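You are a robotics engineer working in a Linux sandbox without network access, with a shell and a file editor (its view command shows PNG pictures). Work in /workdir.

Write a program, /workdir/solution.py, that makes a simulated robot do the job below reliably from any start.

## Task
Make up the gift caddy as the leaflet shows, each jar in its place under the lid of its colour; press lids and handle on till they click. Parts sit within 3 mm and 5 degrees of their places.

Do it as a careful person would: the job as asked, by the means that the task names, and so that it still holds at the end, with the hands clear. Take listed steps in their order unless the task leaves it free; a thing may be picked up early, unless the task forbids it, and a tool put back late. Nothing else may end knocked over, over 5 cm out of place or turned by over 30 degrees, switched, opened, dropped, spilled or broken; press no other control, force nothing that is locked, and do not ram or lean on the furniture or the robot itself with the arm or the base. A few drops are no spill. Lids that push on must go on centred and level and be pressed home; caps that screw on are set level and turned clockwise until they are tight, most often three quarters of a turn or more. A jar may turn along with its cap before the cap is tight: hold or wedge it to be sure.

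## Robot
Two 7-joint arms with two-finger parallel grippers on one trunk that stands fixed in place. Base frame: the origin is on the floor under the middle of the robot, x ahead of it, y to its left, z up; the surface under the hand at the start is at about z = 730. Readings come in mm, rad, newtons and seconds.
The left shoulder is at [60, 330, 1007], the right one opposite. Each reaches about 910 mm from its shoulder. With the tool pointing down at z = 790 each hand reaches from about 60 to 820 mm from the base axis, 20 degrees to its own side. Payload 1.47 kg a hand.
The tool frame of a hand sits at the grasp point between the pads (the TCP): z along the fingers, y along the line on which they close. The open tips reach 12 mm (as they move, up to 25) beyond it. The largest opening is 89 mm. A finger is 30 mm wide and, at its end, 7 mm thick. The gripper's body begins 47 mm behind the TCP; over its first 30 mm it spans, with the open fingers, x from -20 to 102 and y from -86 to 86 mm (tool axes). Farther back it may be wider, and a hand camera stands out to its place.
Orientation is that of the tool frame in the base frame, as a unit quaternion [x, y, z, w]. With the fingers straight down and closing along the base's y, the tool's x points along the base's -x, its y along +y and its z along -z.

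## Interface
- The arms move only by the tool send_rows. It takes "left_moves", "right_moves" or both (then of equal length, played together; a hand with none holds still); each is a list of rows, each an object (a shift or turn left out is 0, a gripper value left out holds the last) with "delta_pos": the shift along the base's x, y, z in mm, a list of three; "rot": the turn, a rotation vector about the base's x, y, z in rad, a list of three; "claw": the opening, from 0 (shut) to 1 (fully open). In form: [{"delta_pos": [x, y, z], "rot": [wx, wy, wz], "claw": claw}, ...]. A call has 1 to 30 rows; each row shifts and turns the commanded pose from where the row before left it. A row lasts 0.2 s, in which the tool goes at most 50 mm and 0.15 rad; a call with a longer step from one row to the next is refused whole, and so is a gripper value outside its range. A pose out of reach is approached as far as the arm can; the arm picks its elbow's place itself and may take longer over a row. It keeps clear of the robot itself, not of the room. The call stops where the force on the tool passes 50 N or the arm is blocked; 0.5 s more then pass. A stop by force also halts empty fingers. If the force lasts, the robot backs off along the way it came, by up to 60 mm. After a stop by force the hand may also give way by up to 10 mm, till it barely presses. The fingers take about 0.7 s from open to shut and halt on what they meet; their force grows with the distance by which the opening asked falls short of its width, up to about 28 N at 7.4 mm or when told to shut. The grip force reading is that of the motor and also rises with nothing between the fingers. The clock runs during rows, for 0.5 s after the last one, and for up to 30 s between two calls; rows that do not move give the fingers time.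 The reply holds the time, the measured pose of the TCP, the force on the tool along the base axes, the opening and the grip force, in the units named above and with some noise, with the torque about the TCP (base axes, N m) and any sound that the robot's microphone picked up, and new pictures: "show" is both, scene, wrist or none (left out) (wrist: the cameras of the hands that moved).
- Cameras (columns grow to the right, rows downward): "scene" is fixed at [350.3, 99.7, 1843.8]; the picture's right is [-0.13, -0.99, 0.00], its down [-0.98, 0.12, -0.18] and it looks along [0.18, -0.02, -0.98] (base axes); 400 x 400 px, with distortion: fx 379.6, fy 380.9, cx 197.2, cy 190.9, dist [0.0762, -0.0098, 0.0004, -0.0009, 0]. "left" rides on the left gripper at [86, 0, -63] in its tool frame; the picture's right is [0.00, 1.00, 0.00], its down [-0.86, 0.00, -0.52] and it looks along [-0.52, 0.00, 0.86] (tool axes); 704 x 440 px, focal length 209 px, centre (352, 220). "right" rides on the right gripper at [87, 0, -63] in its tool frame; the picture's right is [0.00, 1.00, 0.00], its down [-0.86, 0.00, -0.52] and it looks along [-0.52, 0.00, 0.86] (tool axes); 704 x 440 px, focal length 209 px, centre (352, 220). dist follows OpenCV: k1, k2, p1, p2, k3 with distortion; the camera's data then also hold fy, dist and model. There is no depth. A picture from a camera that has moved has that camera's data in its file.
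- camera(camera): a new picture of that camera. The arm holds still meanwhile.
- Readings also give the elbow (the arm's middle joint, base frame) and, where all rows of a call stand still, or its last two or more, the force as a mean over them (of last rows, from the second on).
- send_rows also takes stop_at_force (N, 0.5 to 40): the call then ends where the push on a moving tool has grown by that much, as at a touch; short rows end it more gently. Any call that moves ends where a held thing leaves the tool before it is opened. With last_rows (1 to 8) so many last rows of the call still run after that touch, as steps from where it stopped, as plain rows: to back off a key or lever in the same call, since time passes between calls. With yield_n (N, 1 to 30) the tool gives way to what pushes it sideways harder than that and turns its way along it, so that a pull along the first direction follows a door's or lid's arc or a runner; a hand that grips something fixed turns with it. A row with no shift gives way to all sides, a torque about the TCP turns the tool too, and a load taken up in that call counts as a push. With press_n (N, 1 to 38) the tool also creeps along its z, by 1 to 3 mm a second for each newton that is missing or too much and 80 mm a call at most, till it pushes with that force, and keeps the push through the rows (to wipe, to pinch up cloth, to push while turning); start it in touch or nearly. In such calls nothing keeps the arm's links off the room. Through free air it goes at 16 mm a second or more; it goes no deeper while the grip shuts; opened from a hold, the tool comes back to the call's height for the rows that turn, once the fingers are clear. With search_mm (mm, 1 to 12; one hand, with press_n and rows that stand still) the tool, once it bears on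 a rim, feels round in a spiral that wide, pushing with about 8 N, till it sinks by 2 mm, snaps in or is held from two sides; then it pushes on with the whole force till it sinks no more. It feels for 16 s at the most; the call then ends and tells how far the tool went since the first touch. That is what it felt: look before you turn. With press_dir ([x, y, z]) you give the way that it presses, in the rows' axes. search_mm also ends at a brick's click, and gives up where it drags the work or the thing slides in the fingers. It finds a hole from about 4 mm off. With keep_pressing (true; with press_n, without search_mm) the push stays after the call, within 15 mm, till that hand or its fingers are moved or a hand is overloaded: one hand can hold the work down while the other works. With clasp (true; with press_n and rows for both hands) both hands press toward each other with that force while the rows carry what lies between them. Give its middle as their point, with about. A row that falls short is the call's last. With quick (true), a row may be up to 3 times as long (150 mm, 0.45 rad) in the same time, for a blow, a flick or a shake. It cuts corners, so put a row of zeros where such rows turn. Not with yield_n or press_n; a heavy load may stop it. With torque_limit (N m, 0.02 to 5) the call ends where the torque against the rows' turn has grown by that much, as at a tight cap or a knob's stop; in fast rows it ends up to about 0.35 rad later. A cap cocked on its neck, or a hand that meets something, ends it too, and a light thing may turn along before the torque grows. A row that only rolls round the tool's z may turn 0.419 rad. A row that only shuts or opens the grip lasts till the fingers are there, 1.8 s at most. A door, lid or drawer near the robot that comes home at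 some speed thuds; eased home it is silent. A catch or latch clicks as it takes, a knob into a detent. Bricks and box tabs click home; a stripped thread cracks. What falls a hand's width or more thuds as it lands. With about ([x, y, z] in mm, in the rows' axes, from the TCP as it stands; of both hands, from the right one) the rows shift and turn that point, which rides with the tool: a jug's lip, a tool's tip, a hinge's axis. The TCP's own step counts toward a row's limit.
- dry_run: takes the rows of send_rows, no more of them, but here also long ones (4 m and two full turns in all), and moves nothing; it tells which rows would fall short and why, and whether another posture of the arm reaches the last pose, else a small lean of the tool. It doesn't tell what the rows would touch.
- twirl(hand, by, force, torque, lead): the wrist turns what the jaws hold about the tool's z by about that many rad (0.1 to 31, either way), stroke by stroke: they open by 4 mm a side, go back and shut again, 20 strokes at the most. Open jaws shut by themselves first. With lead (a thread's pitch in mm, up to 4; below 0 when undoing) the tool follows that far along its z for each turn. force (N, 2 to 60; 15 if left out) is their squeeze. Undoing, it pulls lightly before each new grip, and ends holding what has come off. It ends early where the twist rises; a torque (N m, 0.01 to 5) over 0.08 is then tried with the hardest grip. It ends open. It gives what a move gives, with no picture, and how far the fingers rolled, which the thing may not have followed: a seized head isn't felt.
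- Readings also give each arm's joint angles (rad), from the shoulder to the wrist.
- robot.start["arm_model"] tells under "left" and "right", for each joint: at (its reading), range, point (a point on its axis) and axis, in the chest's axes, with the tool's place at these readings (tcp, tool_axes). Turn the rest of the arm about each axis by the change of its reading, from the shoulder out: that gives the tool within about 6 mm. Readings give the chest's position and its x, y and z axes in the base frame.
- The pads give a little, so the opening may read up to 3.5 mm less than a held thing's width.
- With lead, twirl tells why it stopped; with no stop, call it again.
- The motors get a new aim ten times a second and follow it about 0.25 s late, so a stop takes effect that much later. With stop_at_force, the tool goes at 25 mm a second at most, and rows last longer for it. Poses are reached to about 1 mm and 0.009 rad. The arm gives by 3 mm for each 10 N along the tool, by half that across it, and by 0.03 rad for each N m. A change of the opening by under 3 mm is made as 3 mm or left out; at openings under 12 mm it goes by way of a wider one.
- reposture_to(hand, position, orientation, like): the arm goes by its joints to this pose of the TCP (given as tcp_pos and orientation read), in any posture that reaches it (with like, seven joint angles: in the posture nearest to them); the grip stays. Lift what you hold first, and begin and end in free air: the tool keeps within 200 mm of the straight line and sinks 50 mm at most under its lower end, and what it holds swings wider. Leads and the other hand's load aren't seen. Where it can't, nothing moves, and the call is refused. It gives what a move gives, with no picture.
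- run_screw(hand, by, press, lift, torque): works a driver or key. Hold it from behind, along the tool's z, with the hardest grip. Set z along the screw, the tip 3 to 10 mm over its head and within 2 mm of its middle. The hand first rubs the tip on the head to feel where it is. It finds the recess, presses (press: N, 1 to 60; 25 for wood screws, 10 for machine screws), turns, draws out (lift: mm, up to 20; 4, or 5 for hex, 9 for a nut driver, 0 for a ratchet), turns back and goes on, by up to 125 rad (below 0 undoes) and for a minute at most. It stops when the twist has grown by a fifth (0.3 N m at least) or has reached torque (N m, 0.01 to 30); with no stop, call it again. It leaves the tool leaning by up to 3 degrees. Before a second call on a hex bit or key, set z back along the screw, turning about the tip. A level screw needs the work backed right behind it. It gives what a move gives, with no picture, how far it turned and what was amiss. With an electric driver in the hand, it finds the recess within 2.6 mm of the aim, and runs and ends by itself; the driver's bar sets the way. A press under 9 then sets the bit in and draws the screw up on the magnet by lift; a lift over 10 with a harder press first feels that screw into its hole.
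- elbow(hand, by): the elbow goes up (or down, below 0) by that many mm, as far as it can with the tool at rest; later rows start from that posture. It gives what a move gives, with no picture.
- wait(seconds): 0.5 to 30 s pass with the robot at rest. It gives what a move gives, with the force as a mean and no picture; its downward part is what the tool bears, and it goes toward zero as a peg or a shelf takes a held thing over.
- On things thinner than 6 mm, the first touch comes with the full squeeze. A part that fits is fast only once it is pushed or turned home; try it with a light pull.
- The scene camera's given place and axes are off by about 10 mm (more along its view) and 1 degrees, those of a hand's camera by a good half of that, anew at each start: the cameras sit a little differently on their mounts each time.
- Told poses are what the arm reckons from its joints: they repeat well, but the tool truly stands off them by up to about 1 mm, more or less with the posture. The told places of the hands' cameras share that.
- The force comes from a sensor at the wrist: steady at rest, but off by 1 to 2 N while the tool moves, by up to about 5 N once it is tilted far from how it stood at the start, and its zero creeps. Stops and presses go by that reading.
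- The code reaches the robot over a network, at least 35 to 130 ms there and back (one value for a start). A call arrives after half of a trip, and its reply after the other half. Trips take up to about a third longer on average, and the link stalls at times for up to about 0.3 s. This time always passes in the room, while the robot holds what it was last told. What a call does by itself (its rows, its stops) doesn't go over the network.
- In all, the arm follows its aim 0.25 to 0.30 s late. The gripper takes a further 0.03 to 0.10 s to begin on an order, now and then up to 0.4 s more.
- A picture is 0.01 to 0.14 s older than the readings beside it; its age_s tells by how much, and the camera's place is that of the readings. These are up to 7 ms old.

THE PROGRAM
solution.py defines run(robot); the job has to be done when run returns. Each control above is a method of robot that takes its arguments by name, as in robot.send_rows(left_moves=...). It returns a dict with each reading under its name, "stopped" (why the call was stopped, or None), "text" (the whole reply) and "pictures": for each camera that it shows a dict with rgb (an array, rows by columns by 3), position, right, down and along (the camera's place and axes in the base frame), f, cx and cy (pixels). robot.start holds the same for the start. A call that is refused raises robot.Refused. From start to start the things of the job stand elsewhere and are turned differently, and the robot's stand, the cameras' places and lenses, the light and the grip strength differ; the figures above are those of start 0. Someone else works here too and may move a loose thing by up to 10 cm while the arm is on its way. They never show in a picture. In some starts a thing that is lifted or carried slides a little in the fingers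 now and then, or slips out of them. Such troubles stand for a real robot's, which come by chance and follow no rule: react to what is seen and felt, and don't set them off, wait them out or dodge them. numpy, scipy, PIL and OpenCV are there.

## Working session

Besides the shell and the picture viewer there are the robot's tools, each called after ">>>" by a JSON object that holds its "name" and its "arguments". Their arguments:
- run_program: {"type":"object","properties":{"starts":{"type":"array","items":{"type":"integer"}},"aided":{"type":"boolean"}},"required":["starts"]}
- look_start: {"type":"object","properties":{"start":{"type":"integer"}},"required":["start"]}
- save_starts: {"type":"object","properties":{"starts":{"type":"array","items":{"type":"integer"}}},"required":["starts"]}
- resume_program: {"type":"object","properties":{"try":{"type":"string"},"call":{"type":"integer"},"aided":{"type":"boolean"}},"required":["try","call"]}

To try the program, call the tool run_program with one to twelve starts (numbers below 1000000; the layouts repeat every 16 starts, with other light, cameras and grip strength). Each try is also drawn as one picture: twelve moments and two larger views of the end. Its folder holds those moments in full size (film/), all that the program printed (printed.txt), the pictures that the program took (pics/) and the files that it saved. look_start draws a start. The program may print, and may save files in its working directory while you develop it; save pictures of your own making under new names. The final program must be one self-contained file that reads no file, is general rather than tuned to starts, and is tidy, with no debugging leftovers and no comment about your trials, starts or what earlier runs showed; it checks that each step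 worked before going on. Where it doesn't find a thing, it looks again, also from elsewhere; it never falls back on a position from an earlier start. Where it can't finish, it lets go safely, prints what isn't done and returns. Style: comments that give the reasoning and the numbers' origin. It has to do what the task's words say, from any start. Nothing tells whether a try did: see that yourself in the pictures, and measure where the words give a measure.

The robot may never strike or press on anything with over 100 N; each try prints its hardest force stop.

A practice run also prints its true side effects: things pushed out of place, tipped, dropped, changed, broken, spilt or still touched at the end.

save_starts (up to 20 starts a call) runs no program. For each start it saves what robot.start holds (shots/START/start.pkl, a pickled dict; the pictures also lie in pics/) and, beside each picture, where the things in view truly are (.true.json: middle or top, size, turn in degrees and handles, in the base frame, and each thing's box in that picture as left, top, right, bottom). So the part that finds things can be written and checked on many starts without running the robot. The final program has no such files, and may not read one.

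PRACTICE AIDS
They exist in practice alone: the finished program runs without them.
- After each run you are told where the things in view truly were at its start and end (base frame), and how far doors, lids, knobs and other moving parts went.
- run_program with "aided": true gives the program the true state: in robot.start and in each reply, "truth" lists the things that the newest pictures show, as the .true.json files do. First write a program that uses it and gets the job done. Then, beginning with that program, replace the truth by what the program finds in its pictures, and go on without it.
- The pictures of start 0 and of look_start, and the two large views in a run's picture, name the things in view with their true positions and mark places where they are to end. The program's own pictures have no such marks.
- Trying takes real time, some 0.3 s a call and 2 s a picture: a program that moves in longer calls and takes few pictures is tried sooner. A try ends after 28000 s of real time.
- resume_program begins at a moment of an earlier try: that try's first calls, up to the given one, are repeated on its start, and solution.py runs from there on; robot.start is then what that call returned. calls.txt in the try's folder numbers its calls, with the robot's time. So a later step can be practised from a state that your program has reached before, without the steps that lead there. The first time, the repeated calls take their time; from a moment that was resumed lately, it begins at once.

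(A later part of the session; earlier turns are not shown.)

```bash
cd /workdir && cat src/65_things.py src/70_arm.py src/75_table.py
```

```text
# ---------------------------------------------------------------- kinds of things

@dataclasses.dataclass
class Kind:
    shape: Shape
    levels: tuple               # heights of the level edges by which it is searched for
    width: float                # between the pads
    gaps: tuple = ()            # the opening to come with, and the one to let go with
    grasps: list = ()           # the tool's poses in its frame
    turns: list = (pose(),)     # the turns that leave it the same
    leans: list = (pose(),)     # how it may give way when it is gripped
    half: float = 0.0           # of a flat part: half its length
    paint: np.ndarray = None    # of a jar or lid: points that show its colour, and the way they face
    faintest: float = 0.25      # the least support with which it counts as seen, just where it is expected
    sign: object = None         # tells from the views if a pose is right, rather than that pose flipped
    flip: np.ndarray = None
    fallen: "Kind" = None       # what it is when it has fallen over
    lies: np.ndarray = None     # of a fallen kind: its axes when it lies flat
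    sink: float = 0.0           # how far the tips press on beyond the grasp, to feel the table

    @property
    def is_round(self):
        return len(self.turns) > 2

    def right_way(self, T, views):
        return max(T, T @ self.flip, key=lambda T: self.sign(T, views)) if self.sign else T


ANY_WAY = [standing(0, 0, 0, yaw) for yaw in range(-180, 180, 15)]
ROUND_TILTS = (-16, -8, 0, 8, 15, 22, 30, 38, 46, 53, 60)
BOTH_WAYS = [pose(), standing(0, 0, 0, 180)]


def pinches(offsets, levels, tilts, width, yaws=(0,)):
    return [pinch(x, level, yaw, tilt, width) for x, level, tilt, yaw in itertools.product(offsets, levels, tilts, yaws)]


# The fingers lean to reach far. On a jar they stay 2 mm above the caddy's rim, on a lid 2 mm above
# the table. A short divider is taken beside its middle, where the long one will cross it; the card
# near an end, so that the finger behind it finds room between two lids.
JARS = Kind(JAR, (JAR_HEIGHT, *BAND), 54, (78, 64), pinches([0], [RIM - FLOOR + 2], (*ROUND_TILTS, 67), 54),
            ANY_WAY, paint=np.array([(*(way * (JAR_RADIUS + 0.3)), np.mean(BAND), *way, 0) for way in ring(60)]))
LIDS = Kind(LID, (12.8,), 58, (80, 68), pinches([0], [2], ROUND_TILTS, 58),
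            ANY_WAY, paint=np.array([(*(way * 15), LID_HEIGHT, *UP) for way in ring(30)]))
LONG = Kind(LONG_DIVIDER, (40,), 4, (28, 20), pinches((0, -58, 58), (10, 20), (0, 12, 24, 36, 46), 4), BOTH_WAYS, half=105)
SHORT = Kind(SHORT_DIVIDER, (40,), 4, (28, 20), pinches((-26, 26), (10, 20), (0, 12, 24, 36), 4), BOTH_WAYS, half=69)
CARDS = Kind(CARD, (68,), 3, (24, 13), pinches((-28, 28), [58], (0,), 3, (0, 180)),
             leans=[swung(X, lean, 63 * UP) for lean in (0, -6, -10, -13, 6, 10, 13)], half=35,
             sign=print_sign, flip=BOTH_WAYS[1])
HANDLES = Kind(HANDLE, (BAR,), 16, (50, 40), pinches((0, -25), [BAR - 19], (0, 15, 30, 45, 55, 65, 72), 16), BOTH_WAYS, half=123)
CADDIES = Kind(CADDY, (RIM,), 6, (30, 26), [standing(0, 0, 0, yaw) @ pose(109 * Y) @ grasp for yaw in (0, 180)
                                            for grasp in pinches((-34, 34), [18], (-8, -4, 0, 4, 8), 6, (0, 180))], half=134,
               faintest=0.45, sign=pocket_sign, flip=BOTH_WAYS[1])


def can_fall(kind, lies, where, grasps, **changes):
    """Tells how a kind is taken when it has fallen over; the grasps count from a height on its own axis."""
    kind.fallen = dataclasses.replace(kind, **dict(
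        dict(lies=lies, levels=(), turns=[pose()], grasps=[pose(where * UP, lies.T) @ grasp for grasp in grasps]), **changes))


# A divider on its face is pinched by its long edges, beside where the other hand will take it over.
# That would buckle the card, so the card is taken up only where it still stands or leans.
for divider, offset in ((LONG, 42), (SHORT, 24)):
    can_fall(divider, spin(X, 90), 20, pinches((-offset, offset), [-0.8], (0, 12), 40, (0, 180)), width=40, gaps=(53, 53), sink=2.5)
can_fall(HANDLES, spin(X, 90), BAR, pinches((-25, 25), [-5], (0, 15, 30), 16, (0, 180)), gaps=(36, 36))
can_fall(JARS, spin(Y, 90), 38, pinches([0], [-15], (-8, -20, -32, -44), 54), shape=LYING_JAR, gaps=(74, 68),
         sign=foot_sign, flip=swung(X, 180, np.mean(BAND) * UP))
can_fall(LIDS, spin(X, 180), LID_HEIGHT, pinches([0], [2], (38, 50, 62), 58), turns=ANY_WAY,
         paint=np.array([(*(way * 15), -0.5, *-UP) for way in ring(30)]))


def tumbles(kind):
    """The ways in which a dropped thing may come to rest: first those flat on the table, then those
    on or against other things. Each is the kind that it then is, its pose, and the yaws to try."""
    def ways(turns, heights):
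        for axes, height in itertools.product(turns, heights):
            now = kind.fallen if tilt_of(axes) > 45 else kind
            if now and now.is_round:
                yield now, now.shape.resting(axes, height), range(0, 360, 30) if abs(axes[2, 2]) < 0.99 else (0,)
            elif now:
                # Turned end for end it looks nearly the same, so each way gets a fit of its own.
                yield from ((now, now.shape.resting(turn[:3, :3] @ axes, height), range(0, 180, 4)) for turn in BOTH_WAYS)

    flat = [kind.fallen.lies] if kind.fallen else []
    if kind.is_round:
        raised_or_leaning = ways(flat + [np.eye(3)], (6, 16, 44, 72)), ways([spin(X, 15), spin(X, 30)], [0])
    else:
        leans = [spin(Y, pitch) @ spin(X, roll) for pitch in (0, -8, 8, -16, 16) for roll in (15, 35, 55, 72, 90, 108, 125)]
        raised_or_leaning = ways(flat, (16, 44)), ways(leans, [0])
    return ways(flat, [0]), itertools.chain(*raised_or_leaning)


class Thing:
    """A part of the kit. It stands by itself, or rides with a parent: a hand, the caddy, a jar."""

    def __init__(self, name, kind, seat=None, colour=None):
        self.name, self.seat, self.colour = name, seat, colour
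        self.kind = self.upright_kind = kind
        self.parent, self.local, self.origin = None, None, None
        self.lost = self.doubted = False

    @property
    def pose(self):
        return self.parent.pose @ self.local if self.parent else self.local

    def put(self, T, parent=None):
        self.parent, self.local = parent, inverse(parent.pose) @ T if parent else T

    def solids(self):
        return self.kind.shape.at(self.pose)


# ---------------------------------------------------------------- one arm

class Trouble(Exception):
    """A step did not work out."""


class Arm:
    """Moves one arm and keeps its latest readings. Every move starts from the measured pose, so
    what a stop or a sagging load did to the commanded pose never adds up."""

    FARTHEST, NEAREST = 637.0, 215.0     # shoulder to wrist, with some bend left in the elbow

    def __init__(self, robot, side):
        self.robot, self.side, self.sign = robot, side, 1 if side == "left" else -1
        self.linkage = Linkage(robot.start, side)
        self.rest = pose((350, self.sign * 320, 980), tool_axes(0, 10))
        self.rest_joints = next(self.linkage.postures(self.rest))
        self.load, self.clicked = None, False
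        self.read(robot.start)
        self.idle_force = self.force
        told = robot.start["pictures"][side]
        axes = Rotation.from_matrix(np.c_[told["right"], told["down"], told["along"]]).as_matrix()
        self.mount = inverse(self.pose) @ pose(told["position"], axes)

    def read(self, reply):
        own = {key[len(self.side) + 1:]: value for key, value in reply.items() if key.startswith(self.side + "_")}
        self.pose = pose(own["tcp_pos"], Rotation.from_quat(own["orientation"]).as_matrix())
        self.force, self.joints = np.array(own["force"]), np.array(own["joint angles"])
        self.opening, self.stopped = own["opening"], reply["stopped"]
        self.clicked |= "snap" in (reply.get("heard") or "")

    def send(self, rows, **options):
        for first in range(0, len(rows), 30):
            reply = self.robot.send_rows(**{self.side + "_moves": rows[first:first + 30]}, **options)
            self.read(reply)
            if self.stopped:
                break
        return reply

    def move(self, *goals, step=35.0, guard=None):
        """Goes straight from pose to pose, `step` mm a row; with a guard (N) only until it feels
        that much. Tells whether it went the whole way."""
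        if all(steps_between(self.pose, goal, 2.5) == 1 for goal in goals) and not guard:
            return True
        rows = []
        for A, B in zip((self.pose, *goals), goals):
            count = steps_between(A, B, step)
            rows += [dict(delta_pos=list((B - A)[:3, 3] / count), rot=list(turn_between(A, B) / count))] * count
        self.send(rows, **({"stop_at_force": guard} if guard else {}))
        return not self.stopped

    def swing(self, goal, joints):
        """Goes by the joints, which also puts the elbow in its place. Tells whether it got there."""
        try:
            self.read(self.robot.reposture_to(hand=self.side, position=list(goal[:3, 3]), like=list(joints),
                                              orientation=list(Rotation.from_matrix(goal[:3, :3]).as_quat())))
        except self.robot.Refused:
            return False
        return not self.stopped

    def grip(self, opening):
        if abs(opening - self.opening) > 1.5:
            self.send([dict(claw=min(1.0, opening / WIDE_OPEN))])

    def press(self, most, deepest):
        """Pushes straight down until it hears a click (True), or feels `most` N or has sunk by
        `deepest` mm (False), and eases off again.

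        The arm gives about 1 mm for each newton, mostly at its shoulder. So the push is made as a
        turn about the shoulder, and what still pulls sideways is taken out from step to step;
        otherwise the hand would drag the work along."""
        anchor, lever = self.pose, self.pose[:3, 3] - self.linkage.shoulder
        turn = 3.5 * np.cross(UP, lever) / (lever[:2] @ lever[:2])
        total = np.r_[-(self.force - self.idle_force)[2] * UP, 0, 0, 0]
        while not self.clicked and total[2] > -2 * most - deepest:
            push, off = self.force - self.idle_force, (anchor - self.pose)[:3, 3]
            if push[2] > most or off[2] > deepest:
                break
            shift = np.cross(turn, lever) + (0.7 * off + 0.12 * push) * (1, 1, 0)
            self.send([dict(delta_pos=list(shift), rot=list(turn))])
            total += np.r_[shift, turn]
            dbg("   press", self.force - self.idle_force, (self.pose - anchor)[:3, 3], self.clicked)
            if self.stopped:
                return self.clicked     # a stop eases off by itself
        self.send([dict(delta_pos=list(-total[:3] / 4), rot=list(-total[3:] / 4))] * 4)
        return self.clicked

    def picture(self):
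        # A picture is up to 0.14 s older than its readings, so the hand first comes to rest.
        reply = self.send([dict(delta_pos=[0, 0, 0])] * 2, show="wrist")
        self.idle_force = self.force
        return reply["pictures"][self.side]

    def view(self, picture, tool, hidden_by=()):
        own = [solid.placed(tool) for solid in fingers(self.opening) + HAND_BODY[:1]]
        return View(picture, tool @ self.mount, own + list(hidden_by))

    def reaches(self, T, spare=0):
        return self.NEAREST + spare < self.linkage.stretch(T) < self.FARTHEST - spare

    def bearing(self, place):
        """The direction (degrees) from the shoulder to a place."""
        out = place - self.linkage.shoulder
        return np.degrees(np.arctan2(out[1], out[0]))

    def bends(self, joints):
        """The arm's course from shoulder to hand as rows of point and radius, as the cameras see
        it. The housings of elbow and wrist stand out along their axes, to the arm's own side."""
        T, points, axes = self.linkage.forward(joints)
        elbow, wrist, out = points[3], points[5], self.sign * axes
        forearm = out[4] * np.sign(out[4] @ (wrist - elbow))
        return np.array([(*points[1], 62), (*elbow, 60), (*(elbow + 78 * out[3]), 66),
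                         (*(wrist - 275 * forearm + 65 * out[3]), 48), (*(wrist - 250 * forearm), 48),
                         (*(wrist - 165 * forearm), 42), (*(wrist + 62 * out[5]), 42), (*wrist, 44),
                         (*carry(T, -self.linkage.wrist_back * UP), 44), (*carry(T, -170 * UP), 44)])

    def links(self, joints):
        """The arm as a string of balls, no more than 35 mm apart."""
        bends = self.bends(joints)
        return np.vstack([np.linspace(a, b, int(np.linalg.norm(b - a) / 35) + 2) for a, b in zip(bends, bends[1:])])

    def hand(self, T=None):
        return [solid.placed(self.pose if T is None else T) for solid in fingers(self.opening) + HAND_BODY + [HAND_CAMERA]]

    def solids(self, at_rest=False):
        T, joints = (self.rest, self.rest_joints) if at_rest else (self.pose, self.joints)
        bends = self.bends(joints)
        return self.hand(T) + [tube(a[3] + 10, a[:3], b[:3]) for a, b in zip(bends, bends[1:])]

    def skin(self, slide=0):
        """The hand with what it holds, in the tool frame; the load also as if it had slid down."""
        held = [carry(inverse(self.pose) @ raised(self.load.pose, -by), self.load.kind.shape.skin)
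                for by in {0, slide} if self.load]
        return np.vstack([hand_skin(round(self.opening))] + held)


# ---------------------------------------------------------------- what stands where

# The leaflet's plan of the jars, back row first and from left to right, in the caddy's frame.
CELLS = dict(red=(36, 72), yellow=(36, 0), green=(36, -72), pink=(-36, 72), blue=(-36, 0), orange=(-36, -72))
LID_HOME = 60.0         # a closed lid's underside above the jar's
LIDS_TOP = FLOOR + LID_HOME + LID_HEIGHT
POCKET_FLOOR, POCKET_TOP = 4.0, 20.0
CARD_FALL = 8.0         # the card slides the last mm by itself, where the lids leave no room for a finger
HANDLE_HOME = 10.0

# Where the left camera goes to see the table (place, yaw, tilt, roll); the right one mirrors it.
# The turns about all three axes are what reveals the camera's mount.
SURVEY = [((560, 250, 1090), 0, 30, 0), ((700, 260, 1060), 0, 48, 0), ((620, 100, 1070), -45, 25, 15),
          ((520, 120, 1050), -90, 10, 0), ((560, 330, 1050), 55, 15, -15), ((480, 200, 1080), -20, 38, -18),
          ((600, 60, 1020), -10, 5, 0)]
TOP = (270, -620), (1010, 720)      # the corners of the part of the table that is searched

SURE = 0.4              # a fit's support from which on the thing counts as seen


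def overviews(arm, offset=(0, 0, 0)):
    """The tool's poses for a look over the table."""
    return [pose(np.add(place, offset) * (1, arm.sign, 1) - axes @ CAMERA_AT, axes) for place, yaw, tilt, roll in SURVEY
            for axes in [tool_axes(arm.sign * yaw, tilt, arm.sign * roll)]]


def search(plan, shape, base, levels, yaws, count):
    """The likeliest poses of a shape, each fitted to the views, with its support; best first."""
    spans = dict(x=5, y=5, yaw=3) if len(yaws) > 1 else dict(x=5, y=5)
    found = [fit(shape, T, plan.views, spans) for T in plan.places_for(shape, base, levels, yaws, count)]
    return sorted(found, key=lambda pair: -pair[1])


class Table:
    """The arms, the kit and all that is in their way."""

    def __init__(self, robot):
        self.arms = [Arm(robot, "left"), Arm(robot, "right")]
        self.caddy = Thing("caddy", CADDIES)
        self.dividers = [Thing("long divider", LONG, standing(0, 0, FLOOR, 90)),
                         Thing("first short divider", SHORT, standing(0, 36, FLOOR)),
                         Thing("second short divider", SHORT, standing(0, -36, FLOOR))]
        self.jars = [Thing(f"{colour} jar", JARS, standing(*cell, FLOOR), colour) for colour, cell in CELLS.items()]
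        self.lids = [Thing(f"{jar.colour} lid", LIDS, raised(jar.seat, LID_HOME), jar.colour) for jar in self.jars]
        self.card = Thing("card", CARDS, standing(-78.5, 0, POCKET_FLOOR + CARD_FALL, -90))
        self.handle = Thing("handle", HANDLES, standing(0, 0, HANDLE_HOME, 90))
        self.parts = [*self.dividers, *self.jars, *self.lids, self.card, self.handle]
        self.fixtures, self.ground = [], []

    def other(self, arm):
        return self.arms[arm is self.arms[0]]

    def solids(self, *but):
        """All that is known to stand there, but for some things and whatever rides with them."""
        things = [thing for thing in [self.caddy] + self.parts
                  if thing.local is not None and thing not in but and thing.parent not in but]
        return self.fixtures + [solid for thing in things for solid in thing.solids()]

    def obstacles(self, arm, *but, other_rests=False):
        return self.solids(arm, *but) + self.other(arm).solids(other_rests) + self.ground

    def look(self, arm):
        return arm.view(arm.picture(), arm.pose, self.other(arm).hand())

    def survey(self):
        """Finds the cameras' mounts and everything on the table; if need be, from more places."""
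        views, points = [], []
        # The left elbow may begin right next to the wall; that way it only draws away from it.
        left = self.arms[0]
        T, joints = left.linkage.leaned(left.joints, 12)
        if joints is not None:
            left.swing(T, joints)
        for arm in self.arms[::-1]:
            arm.swing(arm.rest, arm.rest_joints)
            arm.grip(WIDE_OPEN)
        for offset in ((0, 0, 0), (-70, -30, -20)):
            for arm in self.arms:
                pictures, tools = [], []
                for T in overviews(arm, offset):
                    if any(arm.swing(T, joints) for joints in arm.linkage.postures(T)):
                        pictures.append(arm.picture())
                        tools.append(arm.pose)
                arm.swing(arm.rest, arm.rest_joints)
                arm.mount, seen = calibrate(pictures, tools, arm.mount)
                points.append(seen)
                views += [arm.view(picture, tool) for picture, tool in zip(pictures, tools)]
            plan = Plan(views, *TOP)
            missing = self.identify(plan)
            if not missing:
                self.fixtures += LEAFLET.at(find_leaflet(np.vstack(points), views, self.caddy.pose[:3, 3]))
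                self.add_wall(find_wall(plan))
                self.ground = [Clutter(plan, self.solids()), box((200, 1200), (-1500, 1500), (TABLE - 40, TABLE))]
                return
        raise Trouble("can't find the " + ", ".join(missing))

    def add_wall(self, wall):
        self.fixtures.append(wall)
        for arm in self.arms:
            arm.linkage.leftmost = wall.T[1, 3] - wall.half[1] - 170

    def identify(self, plan):
        """Finds the kit in a plan of the whole table, and tells what is missing."""
        views, base, missing = plan.views, TABLE + STAND_FLOOR, []
        for thing in self.jars + self.lids:
            thing.local = None

        def best(name, shape, *how):
            T, support = (search(plan, shape, *how) or [(pose(), 0)])[0]
            dbg(name, T[:3, 3], round(yaw_of(T), 1), round(support, 2))
            if support < SURE + 0.05:
                missing.append(name)
            return T

        self.caddy.put(CADDIES.right_way(best("caddy", CADDY, TABLE, (RIM,), range(0, 180, 3), 3), views))
        # A flat part alone looks like any straight edge, so each is searched for with its stand.
        filled = sum((shape.moved(slot) for shape, slot in RACK_SLOTS), RACK)
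        rack = best("dividers", filled, base, (40, -2), range(0, 360, 3), 3)
        for divider, (shape, slot) in zip(self.dividers, RACK_SLOTS):
            divider.put(fit(shape, rack @ slot, views, dict(x=8, y=2, yaw=1))[0])
        card = best("card", CARD + CARD_STAND, base, (68, 14.5, -4), range(0, 180, 6), 12)
        self.card.put(CARDS.right_way(card, views))
        self.handle.put(best("handle", HANDLE + HANDLE_STAND, base, (BAR, 35.5, -2), range(0, 180, 3), 3))
        self.fixtures = RACK.at(rack) + CARD_STAND.at(card) + HANDLE_STAND.at(self.handle.pose)
        for things in (self.jars, self.lids):
            kind = things[0].kind
            found = [T for T, support in search(plan, kind.shape, TABLE, kind.levels, (0,), 16)
                     if support > SURE and self.has_room(kind.shape, T)]
            tints = [tint_at(kind.paint, T, views, kind.shape.at(T)) for T in found]
            errors = np.array([[hue_error(tint, thing.colour) + 90 * (abs(tint) < 0.15) for tint in tints]
                               for thing in things])
            named = {i: j for i, j in zip(*linear_sum_assignment(errors)) if errors[i, j] < 20}
            for i, thing in enumerate(things):
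                if i in named:
                    thing.put(found[named[i]])
                else:
                    missing.append(thing.name)
            dbg([(thing.colour, *thing.pose[:2, 3].round().astype(int).tolist()) for thing in things if thing.local is not None])
        return missing

    def fitted(self, thing, views, spans, frame=None, guess=None, kind=None):
        """A thing's pose as new views show it, and its support. The fit starts from its known pose
        and the spans count in a level frame there, unless others are given."""
        guess = thing.pose if guess is None else guess
        frame = standing(*guess[:3, 3], yaw_of(guess)) if frame is None else frame
        local = inverse(frame) @ guess
        riders = [solid for part in self.parts if part.parent is thing for solid in part.kind.shape.at(guess @ part.local)]
        T, support = fit((kind or thing.kind).shape.moved(local), frame, views, spans, self.solids(thing) + riders)
        return T @ local, support

    def refit(self, thing, views, spans):
        """Corrects a thing's pose from new views, and tells whether they bear it out."""
        T, support = self.fitted(thing, views, spans)
        dbg(f"  fit {thing.name}: {support:.2f}", (T - thing.pose)[:3, 3], np.degrees(turn_between(thing.pose, T)), truth=(thing, T))
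        # Faint edges, such as a clear jar's from above, will do if they are just where expected.
        seen = support > thing.kind.faintest and (support > SURE or np.linalg.norm((T - thing.pose)[:3, 3]) < 2)
        if seen:
            thing.put(T, thing.parent)
        return seen

    def has_room(self, shape, T, *but):
        """Whether a shape at T is a thing of its own, and not some known thing seen again: a clear
        jar's foot looks much like a lid, and the caddy's wall like a divider."""
        points = carry(T, shape.skin[:, :3])
        return np.median(np.min([solid.distance(points) for solid in self.solids(*but)], axis=0)) > 5

    def has_colour(self, thing, kind, T, views):
        """Whether the views show the colour of a jar or lid where they would if it stood at T."""
        found = tint_at(kind.paint, T, views, kind.shape.at(T) + self.solids(thing))
        return abs(found) > 0.15 and hue_error(found, thing.colour) < 20

    def sightings(self, thing, plan, astray, spans, kind, rest, yaws):
        """Support, pose and kind for the likeliest places where a thing may rest in a certain way."""
        def possible(T):
            return self.has_room(kind.shape, T, thing, *astray) and (not thing.colour or self.has_colour(thing, kind, T, plan.views))

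        levels = [rest[2, 3] + level for level in kind.levels if tilt_of(rest) < 1]
        frames = plan.places_for(kind.shape.moved(rest), TABLE, levels, yaws, 100)
        for frame in itertools.islice((frame for frame in frames if possible(frame @ rest)), 3 if "z" in spans else 15):
            T, support = self.fitted(thing, plan.views, spans, frame, frame @ rest, kind)
            if support > SURE and possible(T):
                dbg("  candidate", thing.name, T[:3, 3], T[:3, 2], round(support, 2), truth=(thing, T))
                yield support, kind.right_way(T, plan.views), kind

    def locate(self, thing, plan, *astray):
        """Finds a thing in a plan, and tells whether it did. It is first taken to stand as before;
        the ways that it may have fallen are tried only as long as nothing fits well."""
        kind, found = thing.upright_kind, []
        height = (thing.pose if thing.origin is None else thing.origin)[2, 3] - TABLE
        stands = [(kind, pose(height * UP), (0,) if kind.is_round else range(0, 180, 3))]
        level, free = dict(x=5, y=5, yaw=6), dict(x=4, y=4, z=4, roll=8, pitch=4, yaw=3)
        for ways, spans in zip((stands, *tumbles(kind)), (level, level, free)):
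            found += [seen for way in ways for seen in self.sightings(thing, plan, astray, spans, *way)]
            if thing is self.caddy or any(support > SURE + 0.15 for support, _, _ in found):
                break
        if found:
            _, T, thing.kind = max(found, key=lambda seen: seen[0])
            thing.put(T)
        return bool(found)
```

```bash
cd /workdir && cat src/80_planning.py; sed -n 1,260p src/90_job.py
```

```text
# ---------------------------------------------------------------- planning

RISE = 45.0     # things are reached and left by at least this much of straight way up
SLIDE = 20.0    # about as far as a thing can slide down between the pads and still be held
HOVER = SLIDE + 8       # how far above its surroundings a load waits for the last look


def strain(arm, T, opening, obstacles, spare):
    """How awkward it is for the hand to come straight down to T; infinite if it can't, with some
    mm and degrees to spare."""
    twist = abs(wrapped(yaw_of(T) - arm.bearing(T[:3, 3])))
    lean = 180 - tilt_of(T)
    # The last joint turns by 172 degrees either way; a leaning hand's camera meets the arm sooner.
    if twist + spare > (168 if lean < 10 else 133) or not (arm.reaches(T, spare) and arm.reaches(backed(T, RISE), spare)):
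        return np.inf
    gap = 12.0
    for height in (0, 15, RISE):
        gap = clearance(carry(backed(T, height), hand_skin(opening)), obstacles, gap)
        if gap < 0.1 + spare / 3:
            return np.inf
    return 14 / gap + twist / 45 + lean / 12 + max(0, arm.linkage.stretch(raised(T, RISE)) - 590) / 10


def easiest(arm, poses, grasp, opening, obstacles, count, spare=3):
    """The easiest few of a thing's poses at which the hand can hold it by this grasp, with their strain."""
    rated = sorted(((strain(arm, T @ grasp, opening, obstacles, spare), T) for T in poses), key=lambda pair: pair[0])
    fitting = ((cost, T) for cost, T in rated if cost < np.inf
               and any(clearance(arm.links(q), obstacles) > spare for q in arm.linkage.postures(T @ grasp)))
    return list(itertools.islice(fitting, count))


def drawn_in(arm, T, by=0):
    """T, drawn toward the table's front middle by some mm, or as far as the arm's reach demands."""
    inward = unit(np.r_[300 - T[0, 3], -T[1, 3], 0])
    return shifted(T, inward * max(by, 1.3 * (arm.linkage.stretch(T) + 2 - arm.FARTHEST)))


def straight(arm, joints, *poses):
    """The joints every 25 mm on a straight way from pose to pose; None if the arm can't follow."""
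    way = [joints]
    for A, B in zip(poses, poses[1:]):
        for share in np.linspace(0, 1, steps_between(A, B, 25) + 1)[1:]:
            way.append(arm.linkage.follow(way[-1], between(A, B, share)))
            if way[-1] is None:
                return None
    return way


@dataclasses.dataclass
class Way:
    up: list                # the poses up to where the hand crosses over
    down: list              # the poses from where it has crossed
    joints: np.ndarray      # the arm's joints when it has crossed
    swings: bool            # whether it crosses by the joints rather than in a straight line


def route(arm, joints, start, goal, skin, obstacles, swings, then=(), like=None):
    """The lowest clear way from start to goal that goes up, across and down, and from which the arm
    can go straight on to some further poses; None if there is none. A swing by the joints gets more
    room, since its way is less exactly known, and must keep a load upright; it ends in a posture
    like the given joints, else in one of the usual ones."""
    margin = 22 if swings else 9

    def tools(way):
        return [arm.linkage.forward(q)[0] for q in way]

    def gap(way):
        return min(clearance(carry(T, skin), obstacles) for T in tools(way))

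    def room(way):
        return min(clearance(arm.links(q), obstacles) for q in way)

    def crossings(q, A, B):
        if not swings:
            yield straight(arm, q, A, B)
            return
        for end in arm.linkage.postures(B) if like is None else (straight(arm, like, goal, B) or [])[-1:]:
            way = list(np.linspace(q, end, int(np.abs(end - q).max() / 0.04) + 2))
            if not arm.load or all(T[2, :3] @ start[2, :3] > 0.93 for T in tools(way)):
                yield way

    for inset, rise in itertools.product((0, 60, 130), (0, 15, 30, 50, 75, 100, 130, 165, 200, 240)):
        level = min(start[2, 3], goal[2, 3]) + rise
        up, down = ([raised(T, min(RISE, height)), drawn_in(arm, raised(T, height), inset)]
                    for T in (start, goal) for height in [max(0, level - T[2, 3])])
        if min(clearance(carry(T, skin), obstacles) for T in (up[1], down[1])) < margin:
            continue
        lifting = straight(arm, joints, start, up[0])
        rising = lifting and straight(arm, lifting[-1], *up)
        for crossing in crossings(rising[-1], up[1], down[1]) if rising else ():
            sinking = crossing and gap(crossing) > margin - 2 and straight(arm, crossing[-1], down[1], down[0])
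            ending = sinking and straight(arm, sinking[-1], down[0], goal, *then)
            if (ending and gap(rising[1:] + sinking) > 0
                    and room(lifting + rising + crossing + sinking + ending) > min(0, room([joints]) - 2)):
                return Way(up, [down[1], down[0], goal], crossing[-1], swings)
    return None


@dataclasses.dataclass
class Choice:
    """How to take a thing."""
    arm: Arm
    grasp: np.ndarray       # the tool's pose in the thing's frame ...
    turn: np.ndarray        # ... after this turn of the thing, which leaves it the same
    joints: np.ndarray      # the posture in which the arm comes above it
    goal: np.ndarray        # the pose that it can then be brought to


def outlook(target, bearing, slope, distance):
    """The tool's pose from which its camera sees the target along a bearing, at `slope` degrees
    from straight down. The target then shows in the upper half of the picture, clear of the fingers."""
    ray, axes = tool_axes(bearing, slope)[:, 2], tool_axes(bearing, slope + 8)
    return pose(target - distance * ray - axes @ CAMERA_AT, axes)


def outlooks(arm, target, aside):
    """Poses for a look at a target from some degrees aside, the steepest and nearest first."""
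    return [outlook(target, arm.bearing(target) + aside * share, slope, distance)
            for share in (1, 0.5) for slope in (15, 28, 40) for distance in (290, 350)]


# ---------------------------------------------------------------- the job

class Job(Table):

    # ------------------------------------------------------------ getting about

    def way_to(self, arm, goal, then=(), like=None, styles=None):
        """An empty hand rather swings, which also sets its posture. A full one rather goes straight,
        and if it can, high enough for a load that slides."""
        obstacles = self.obstacles(arm)
        ways = (route(arm, arm.joints, arm.pose, goal, arm.skin(slide), obstacles, swings, then, like)
                for slide in ((SLIDE, 0) if arm.load else (0,)) for swings in styles or (not arm.load, bool(arm.load)))
        return next(filter(None, ways), None)

    def travel(self, arm, way):
        if not way:
            raise Trouble(f"the {arm.side} hand has no clear way")
        if not way.swings:
            arm.move(*way.up, *way.down)
        elif arm.move(*way.up) and arm.swing(way.down[0], way.joints):
            arm.move(*way.down[1:])
        elif not arm.stopped:
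            # The robot has refused the swing.
            return self.travel(arm, self.way_to(arm, way.down[-1], styles=[False]))
        if arm.load:
            self.check_hold(arm)
        if arm.stopped or steps_between(arm.pose, way.down[-1], 12) > 1:
            raise Trouble(f"the {arm.side} hand didn't get there: {arm.stopped or 'out of reach'}")

    def retire(self, arm):
        """Takes an arm to its resting place; if the other one is in its way, that one goes first."""
        if np.linalg.norm((arm.pose - arm.rest)[:3, 3]) > 10:
            way, other = self.way_to(arm, arm.rest), self.other(arm)
            if not way:
                self.travel(other, self.way_to(other, other.rest))
            self.travel(arm, way or self.way_to(arm, arm.rest))

    def visit(self, arm, poses):
        """Takes the empty hand to the first of the poses that it can get to, and looks."""
        obstacles = self.obstacles(arm)
        for T in poses:
            if arm.reaches(T) and clearance(carry(T, hand_skin(89)), obstacles) > 25:
                way = self.way_to(arm, T)
                if way:
                    self.travel(arm, way)
                    arm.grip(WIDE_OPEN)
                    return [self.look(arm)]
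        return []

    def watch(self, arm, thing):
        """Has the free hand look at what the other one holds, from beside its fingers."""
        T, blind = thing.pose, self.other(arm).hand() + self.solids(thing)
        points = carry(T, thing.kind.shape.edges[::6, :3])
        target = points.mean(axis=0) - 25 * UP

        def merit(tool):
            eye = carry(tool, CAMERA_AT)
            seen = ~np.any([solid.hides(eye, points) for solid in blind], axis=0)
            return seen.mean() * (0.3 + abs(unit(target - eye) @ thing.parent.pose[:3, 1])) / np.linalg.norm(target - eye) * (eye[2] - TABLE) ** 0.5

        bearings = arm.bearing(target) + np.arange(-60, 61, 15)
        poses = [outlook(target, *how) for how in itertools.product(bearings, (35, 45, 55), (230, 290))]
        return self.visit(arm, sorted(poses, key=merit, reverse=True))

    def find_again(self, thing):
        """Searches for a thing around its last place, from several sides, and then all over the table."""
        dbg("find again", thing.name)
        last = thing.pose[:3, 3]
        free = sorted((arm for arm in self.arms if not arm.load), key=lambda arm: np.linalg.norm(last - arm.linkage.shoulder))
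        views = []
        for arm, everywhere in [(free[0], False)] + [(arm, True) for arm in free]:
            if len(free) == 2:
                self.retire(self.other(arm))
            for poses in [[T] for T in overviews(arm)] if everywhere else [outlooks(arm, last, aside) for aside in (0, -50, 50)]:
                views += self.visit(arm, poses)
            plan = Plan(views, *TOP) if everywhere else Plan(views, last[:2] - 250, last[:2] + 250)
            # What falls may have pushed its neighbours away.
            for part in self.jars + self.lids:
                if (part is not thing and not part.parent and np.linalg.norm(part.pose[:3, 3] - last) < 220
                        and self.fitted(part, views, dict(x=4, y=4))[1] < part.kind.faintest):
                    self.locate(part, plan, thing)
            if self.locate(thing, plan):
                thing.lost = False
                return
        raise Trouble(f"can't find the {thing.name}")

    # ------------------------------------------------------------ taking and leaving

    def check_hold(self, arm):
        thing = arm.load
        if arm.opening < 0.5 * thing.kind.width:
            # The arm stops about half a second after a thing has left it.
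            place = thing.pose[:2, 3] + np.clip((thing.origin - thing.pose)[:2, 3], -70, 70)
            thing.put(pose((*place, thing.origin[2, 3]), thing.origin[:3, :3]))
            arm.load, thing.kind, thing.lost = None, thing.upright_kind, True
            raise Trouble(f"the {thing.name} slipped out of the fingers")

    def choose(self, thing, start, goals, arms=None, kind=None):
        """How a thing is most easily taken at the start and put at one of the goals; None if it
        can't be. In a tight spot a round thing is also tried from the sides between the usual ones."""
        kind, arms = kind or thing.kind, arms or [arm for arm in self.arms if not arm.load]
        tries = (self.best_choice(thing, kind, arms, start, goals, aside) for aside in ((0, 5, -5) if kind.is_round else (0,)))
        return next(filter(None, tries), None)

    def best_choice(self, thing, kind, arms, start, goals, aside):
        options = []
        poses = [start @ standing(0, 0, 0, aside) @ turn @ lean for turn in kind.turns for lean in kind.leans]
        for arm in arms:
            # The other arm will go out of the way, unless it still holds the thing.
            before, after = (self.obstacles(arm, thing, other_rests=rests) for rests in (not self.other(arm).load, True))
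            for grasp in kind.grasps:
                takes = easiest(arm, poses, grasp, kind.gaps[0], before, 3)
                puts = takes and easiest(arm, [goal @ turn for goal in goals for turn in kind.turns], grasp, kind.gaps[1], after, 3)
                # A grasp is the safer the deeper and the nearer the middle it is.
                risk = np.linalg.norm(grasp[:3, 3]) / 8
                options += [(a + b + risk + np.linalg.norm(turn_between(A, B)) / 2, arm, before, after, grasp, A, B)
                            for a, A in takes for b, B in puts]
        for cost, arm, before, after, grasp, A, B in sorted(options, key=lambda option: option[0])[:12]:
            above, over = backed(A @ grasp, RISE), raised(B @ grasp, RISE)
            loaded = np.vstack([hand_skin(kind.width), carry(inverse(grasp), kind.shape.skin)])
            # Either the arm begins in a usual posture, or in that which leads to one at the goal.
            backward = (way[-1] for q in itertools.islice(arm.linkage.postures(over), 1)
                        for way in [straight(arm, q, over, above)] if way)
            for joints in itertools.chain(itertools.islice(arm.linkage.postures(above), 2), backward):
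                if (route(arm, joints, above, over, loaded, after, False, [B @ grasp]) and
                        route(arm, arm.rest_joints, arm.rest, above, hand_skin(kind.gaps[0]), before, True, [A @ grasp], joints)):
                    dbg(f"{thing.name}: {arm.side} cost {cost:.1f} tilt {180 - tilt_of(A @ grasp):.0f} x {grasp[0, 3]:.0f}",
                        f"yaw {yaw_of(A @ grasp):.0f} -> {yaw_of(B @ grasp):.0f}", joints)
                    return Choice(arm, grasp, inverse(start) @ A, joints, B)
        return None

    def free_spots(self, thing):
        """Some bare places in the front of the table with room for the fingers, the handiest first."""
        spots = np.array(list(itertools.product(range(400, 701, 30), range(-270, 391, 30), [TABLE + 8])))
        room = np.min([solid.distance(spots) for solid in self.solids(thing) + self.ground[:1]], axis=0)
        # Half way to the caddy both arms are likely to reach it.
        aim = (thing.pose + 2 * self.caddy.pose)[:3, 3] / 3 * (0.75, 1, 1)
        spots = sorted(spots[room > max(62, thing.kind.half + 10)], key=lambda spot: np.linalg.norm(spot - aim))
        return [standing(x, y, TABLE) for x, y, _ in spots[:30:3]]

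    def take_by(self, thing, method, failure):
        """Takes a thing by the choice that the method gives for its pose. Where there is none, the
        thing is first set down on a bare spot from which there is one."""
        choice, kind = method(thing.pose), thing.kind
        if not choice and (kind.is_round or kind is not thing.upright_kind):
            rest = pose() if kind.lies is None else kind.shape.resting(kind.lies)
            for spot, yaw in itertools.product(self.free_spots(thing), (0,) if kind.is_round else (0, 90, -90, 180)):
                goal = spot @ standing(0, 0, 0, yaw) @ rest
                first = self.choose(thing, thing.pose, [goal])
                if first and method(goal):
                    self.take(thing, first)
                    self.set_down(first.arm, goal, kind)
                    choice = method(thing.pose)
                    break
        if not choice:
            raise Trouble(failure)
        self.take(thing, choice)
        return choice

    def set_upright(self, thing):
        """Takes up a thing that has fallen over. A jar is stood on a bare spot. Anything else is
        held upright in mid-air, for the other hand to take it over."""
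        failure = f"no hand can set the {thing.name} upright"
        if thing.upright_kind is JARS:
            goals = [spot @ turn for spot in self.free_spots(thing) for turn in ANY_WAY]
            choice = self.take_by(thing, lambda start: self.choose(thing, start, goals), failure)
            return self.set_down(choice.arm, choice.goal, JARS)
        goals = [standing(x, y, TABLE + 170, yaw) for x, y in ((480, 0), (480, 90), (540, 40))
                 for yaw in ((0,) if thing.kind.is_round else range(-180, 180, 15))]
        givers = [arm for arm in self.arms if self.choose(thing, goals[0], [self.seat_of(thing)], [self.other(arm)], thing.upright_kind)]
        choice = self.take_by(thing, lambda start: givers and self.choose(thing, start, goals, givers), failure)
        self.travel(choice.arm, self.way_to(choice.arm, choice.goal @ inverse(thing.local)))

    def fetch(self, thing):
        """Takes a thing so that it can go to its place."""
        if thing.kind is not thing.upright_kind and not thing.parent:
            self.set_upright(thing)
        self.take_by(thing, lambda start: self.choose(thing, start, [self.seat_of(thing)], kind=thing.upright_kind),
                     f"no hand can take the {thing.name} to its place")

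    def set_down(self, arm, spot, kind):
        """Puts the load on the table, where it is then of that kind."""
        thing = arm.load
        spot = spot @ self.hover(arm, spot, spot[2, 3] - TABLE + 30)
        if self.lower(arm, spot) > 10:
            raise Trouble(f"something is in the way of the {thing.name}")
        self.let_go(arm, None)
        thing.kind = kind
        thing.put(pose((*thing.pose[:2, 3], spot[2, 3]), spot[:3, :3]))
        thing.lost = not self.refit(thing, [self.look(arm)], dict(x=8, y=8, yaw=3))

    def take(self, thing, choice):
        arm, grasp, turn, giver = choice.arm, choice.grasp, choice.turn, self.other(choice.arm)
        kind = thing.upright_kind if giver.load else thing.kind
        if not giver.load:
            self.retire(giver)
        arm.grip(kind.gaps[0])
        T = thing.pose @ turn @ grasp
        approach = functools.partial(self.way_to, arm, backed(T, RISE), [T], choice.joints)
        way = approach(styles=[True])
        if not way:
            self.retire(arm)
        self.travel(arm, way or approach())
        spans = dict(x=8, y=8) if kind.is_round else dict(x=8, y=6, yaw=2)
        if not self.refit(thing, [self.look(arm)], spans) and not giver.load:
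            thing.lost = True
            raise Trouble(f"the {thing.name} has been moved")
        T, above = thing.pose @ turn @ grasp, arm.pose
        arrived = arm.move(backed(T, RISE - 5), backed(T, -kind.sink), step=5, guard=4)
        arrived = arrived or np.linalg.norm((T - arm.pose)[:3, 3]) < 2
        if arrived:
            arm.grip(0)
        if not arrived or abs(arm.opening - kind.width) > min(3.5, kind.width / 2):
            dbg("  no grip", arm.opening, arm.stopped, (T - arm.pose)[:3, 3])
            arm.grip(kind.gaps[0])
            arm.move(above)
            raise Trouble(f"the fingers missed the {thing.name}")
        # The pads centre it between them and square it up; along them it stays where it stood.
        slip = (inverse(arm.pose) @ T)[:3, 3] * (1, 0, 1)
        if giver.load:
            giver.load = None
            giver.grip(thing.kind.gaps[1])
            giver.move(giver.pose @ pose(-2 * RISE * UP), step=15)
            self.retire(giver)
        elif tilt_of(thing.pose) < 5:
            thing.origin = thing.pose
        thing.parent, thing.local, thing.kind, thing.doubted = arm, pose(slip) @ inverse(grasp), kind, False
        arm.load, arm.clicked = thing, False
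        dbg("  gripped", arm.opening, slip, arm.force - arm.idle_force)
        if not kind.is_round and not arm.move(backed(arm.pose, 15), step=5, guard=20):
            dbg("  stuck", arm.force - arm.idle_force)
            self.check_hold(arm)
            self.let_go(arm, None)
            raise Trouble(f"the {thing.name} sticks in its stand")

    def let_go(self, arm, parent):
        thing = arm.load
        thing.put(thing.pose, parent)
        arm.load = None
        arm.grip(thing.kind.gaps[1])
        arm.move(backed(arm.pose, RISE), step=15)

    def hover(self, arm, goal, height, back=0):
        """Brings the load above its goal, its underside at that height over the table and, if
        wished, a little back so that it hides less. Gives the turn of the goal that it chose."""
        thing = arm.load
        grasp, kind = inverse(thing.local), thing.kind
        puts = easiest(arm, [goal @ turn for turn in kind.turns], grasp, kind.gaps[1], self.obstacles(arm), 6, spare=0)
        puts.sort(key=lambda put: put[0] + np.linalg.norm(turn_between(thing.pose, put[1])) / 2)
        for _, T in puts:
            above = drawn_in(arm, shifted(T, (TABLE + height - T[2, 3]) * UP - back * T[:3, 0]) @ grasp)
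            way = self.way_to(arm, above, [T @ grasp])
            if way:
                self.travel(arm, way)
                return inverse(goal) @ T
        raise Trouble(f"the {thing.name} can't be brought to its place")

    def in_hand(self, arm, views):
```

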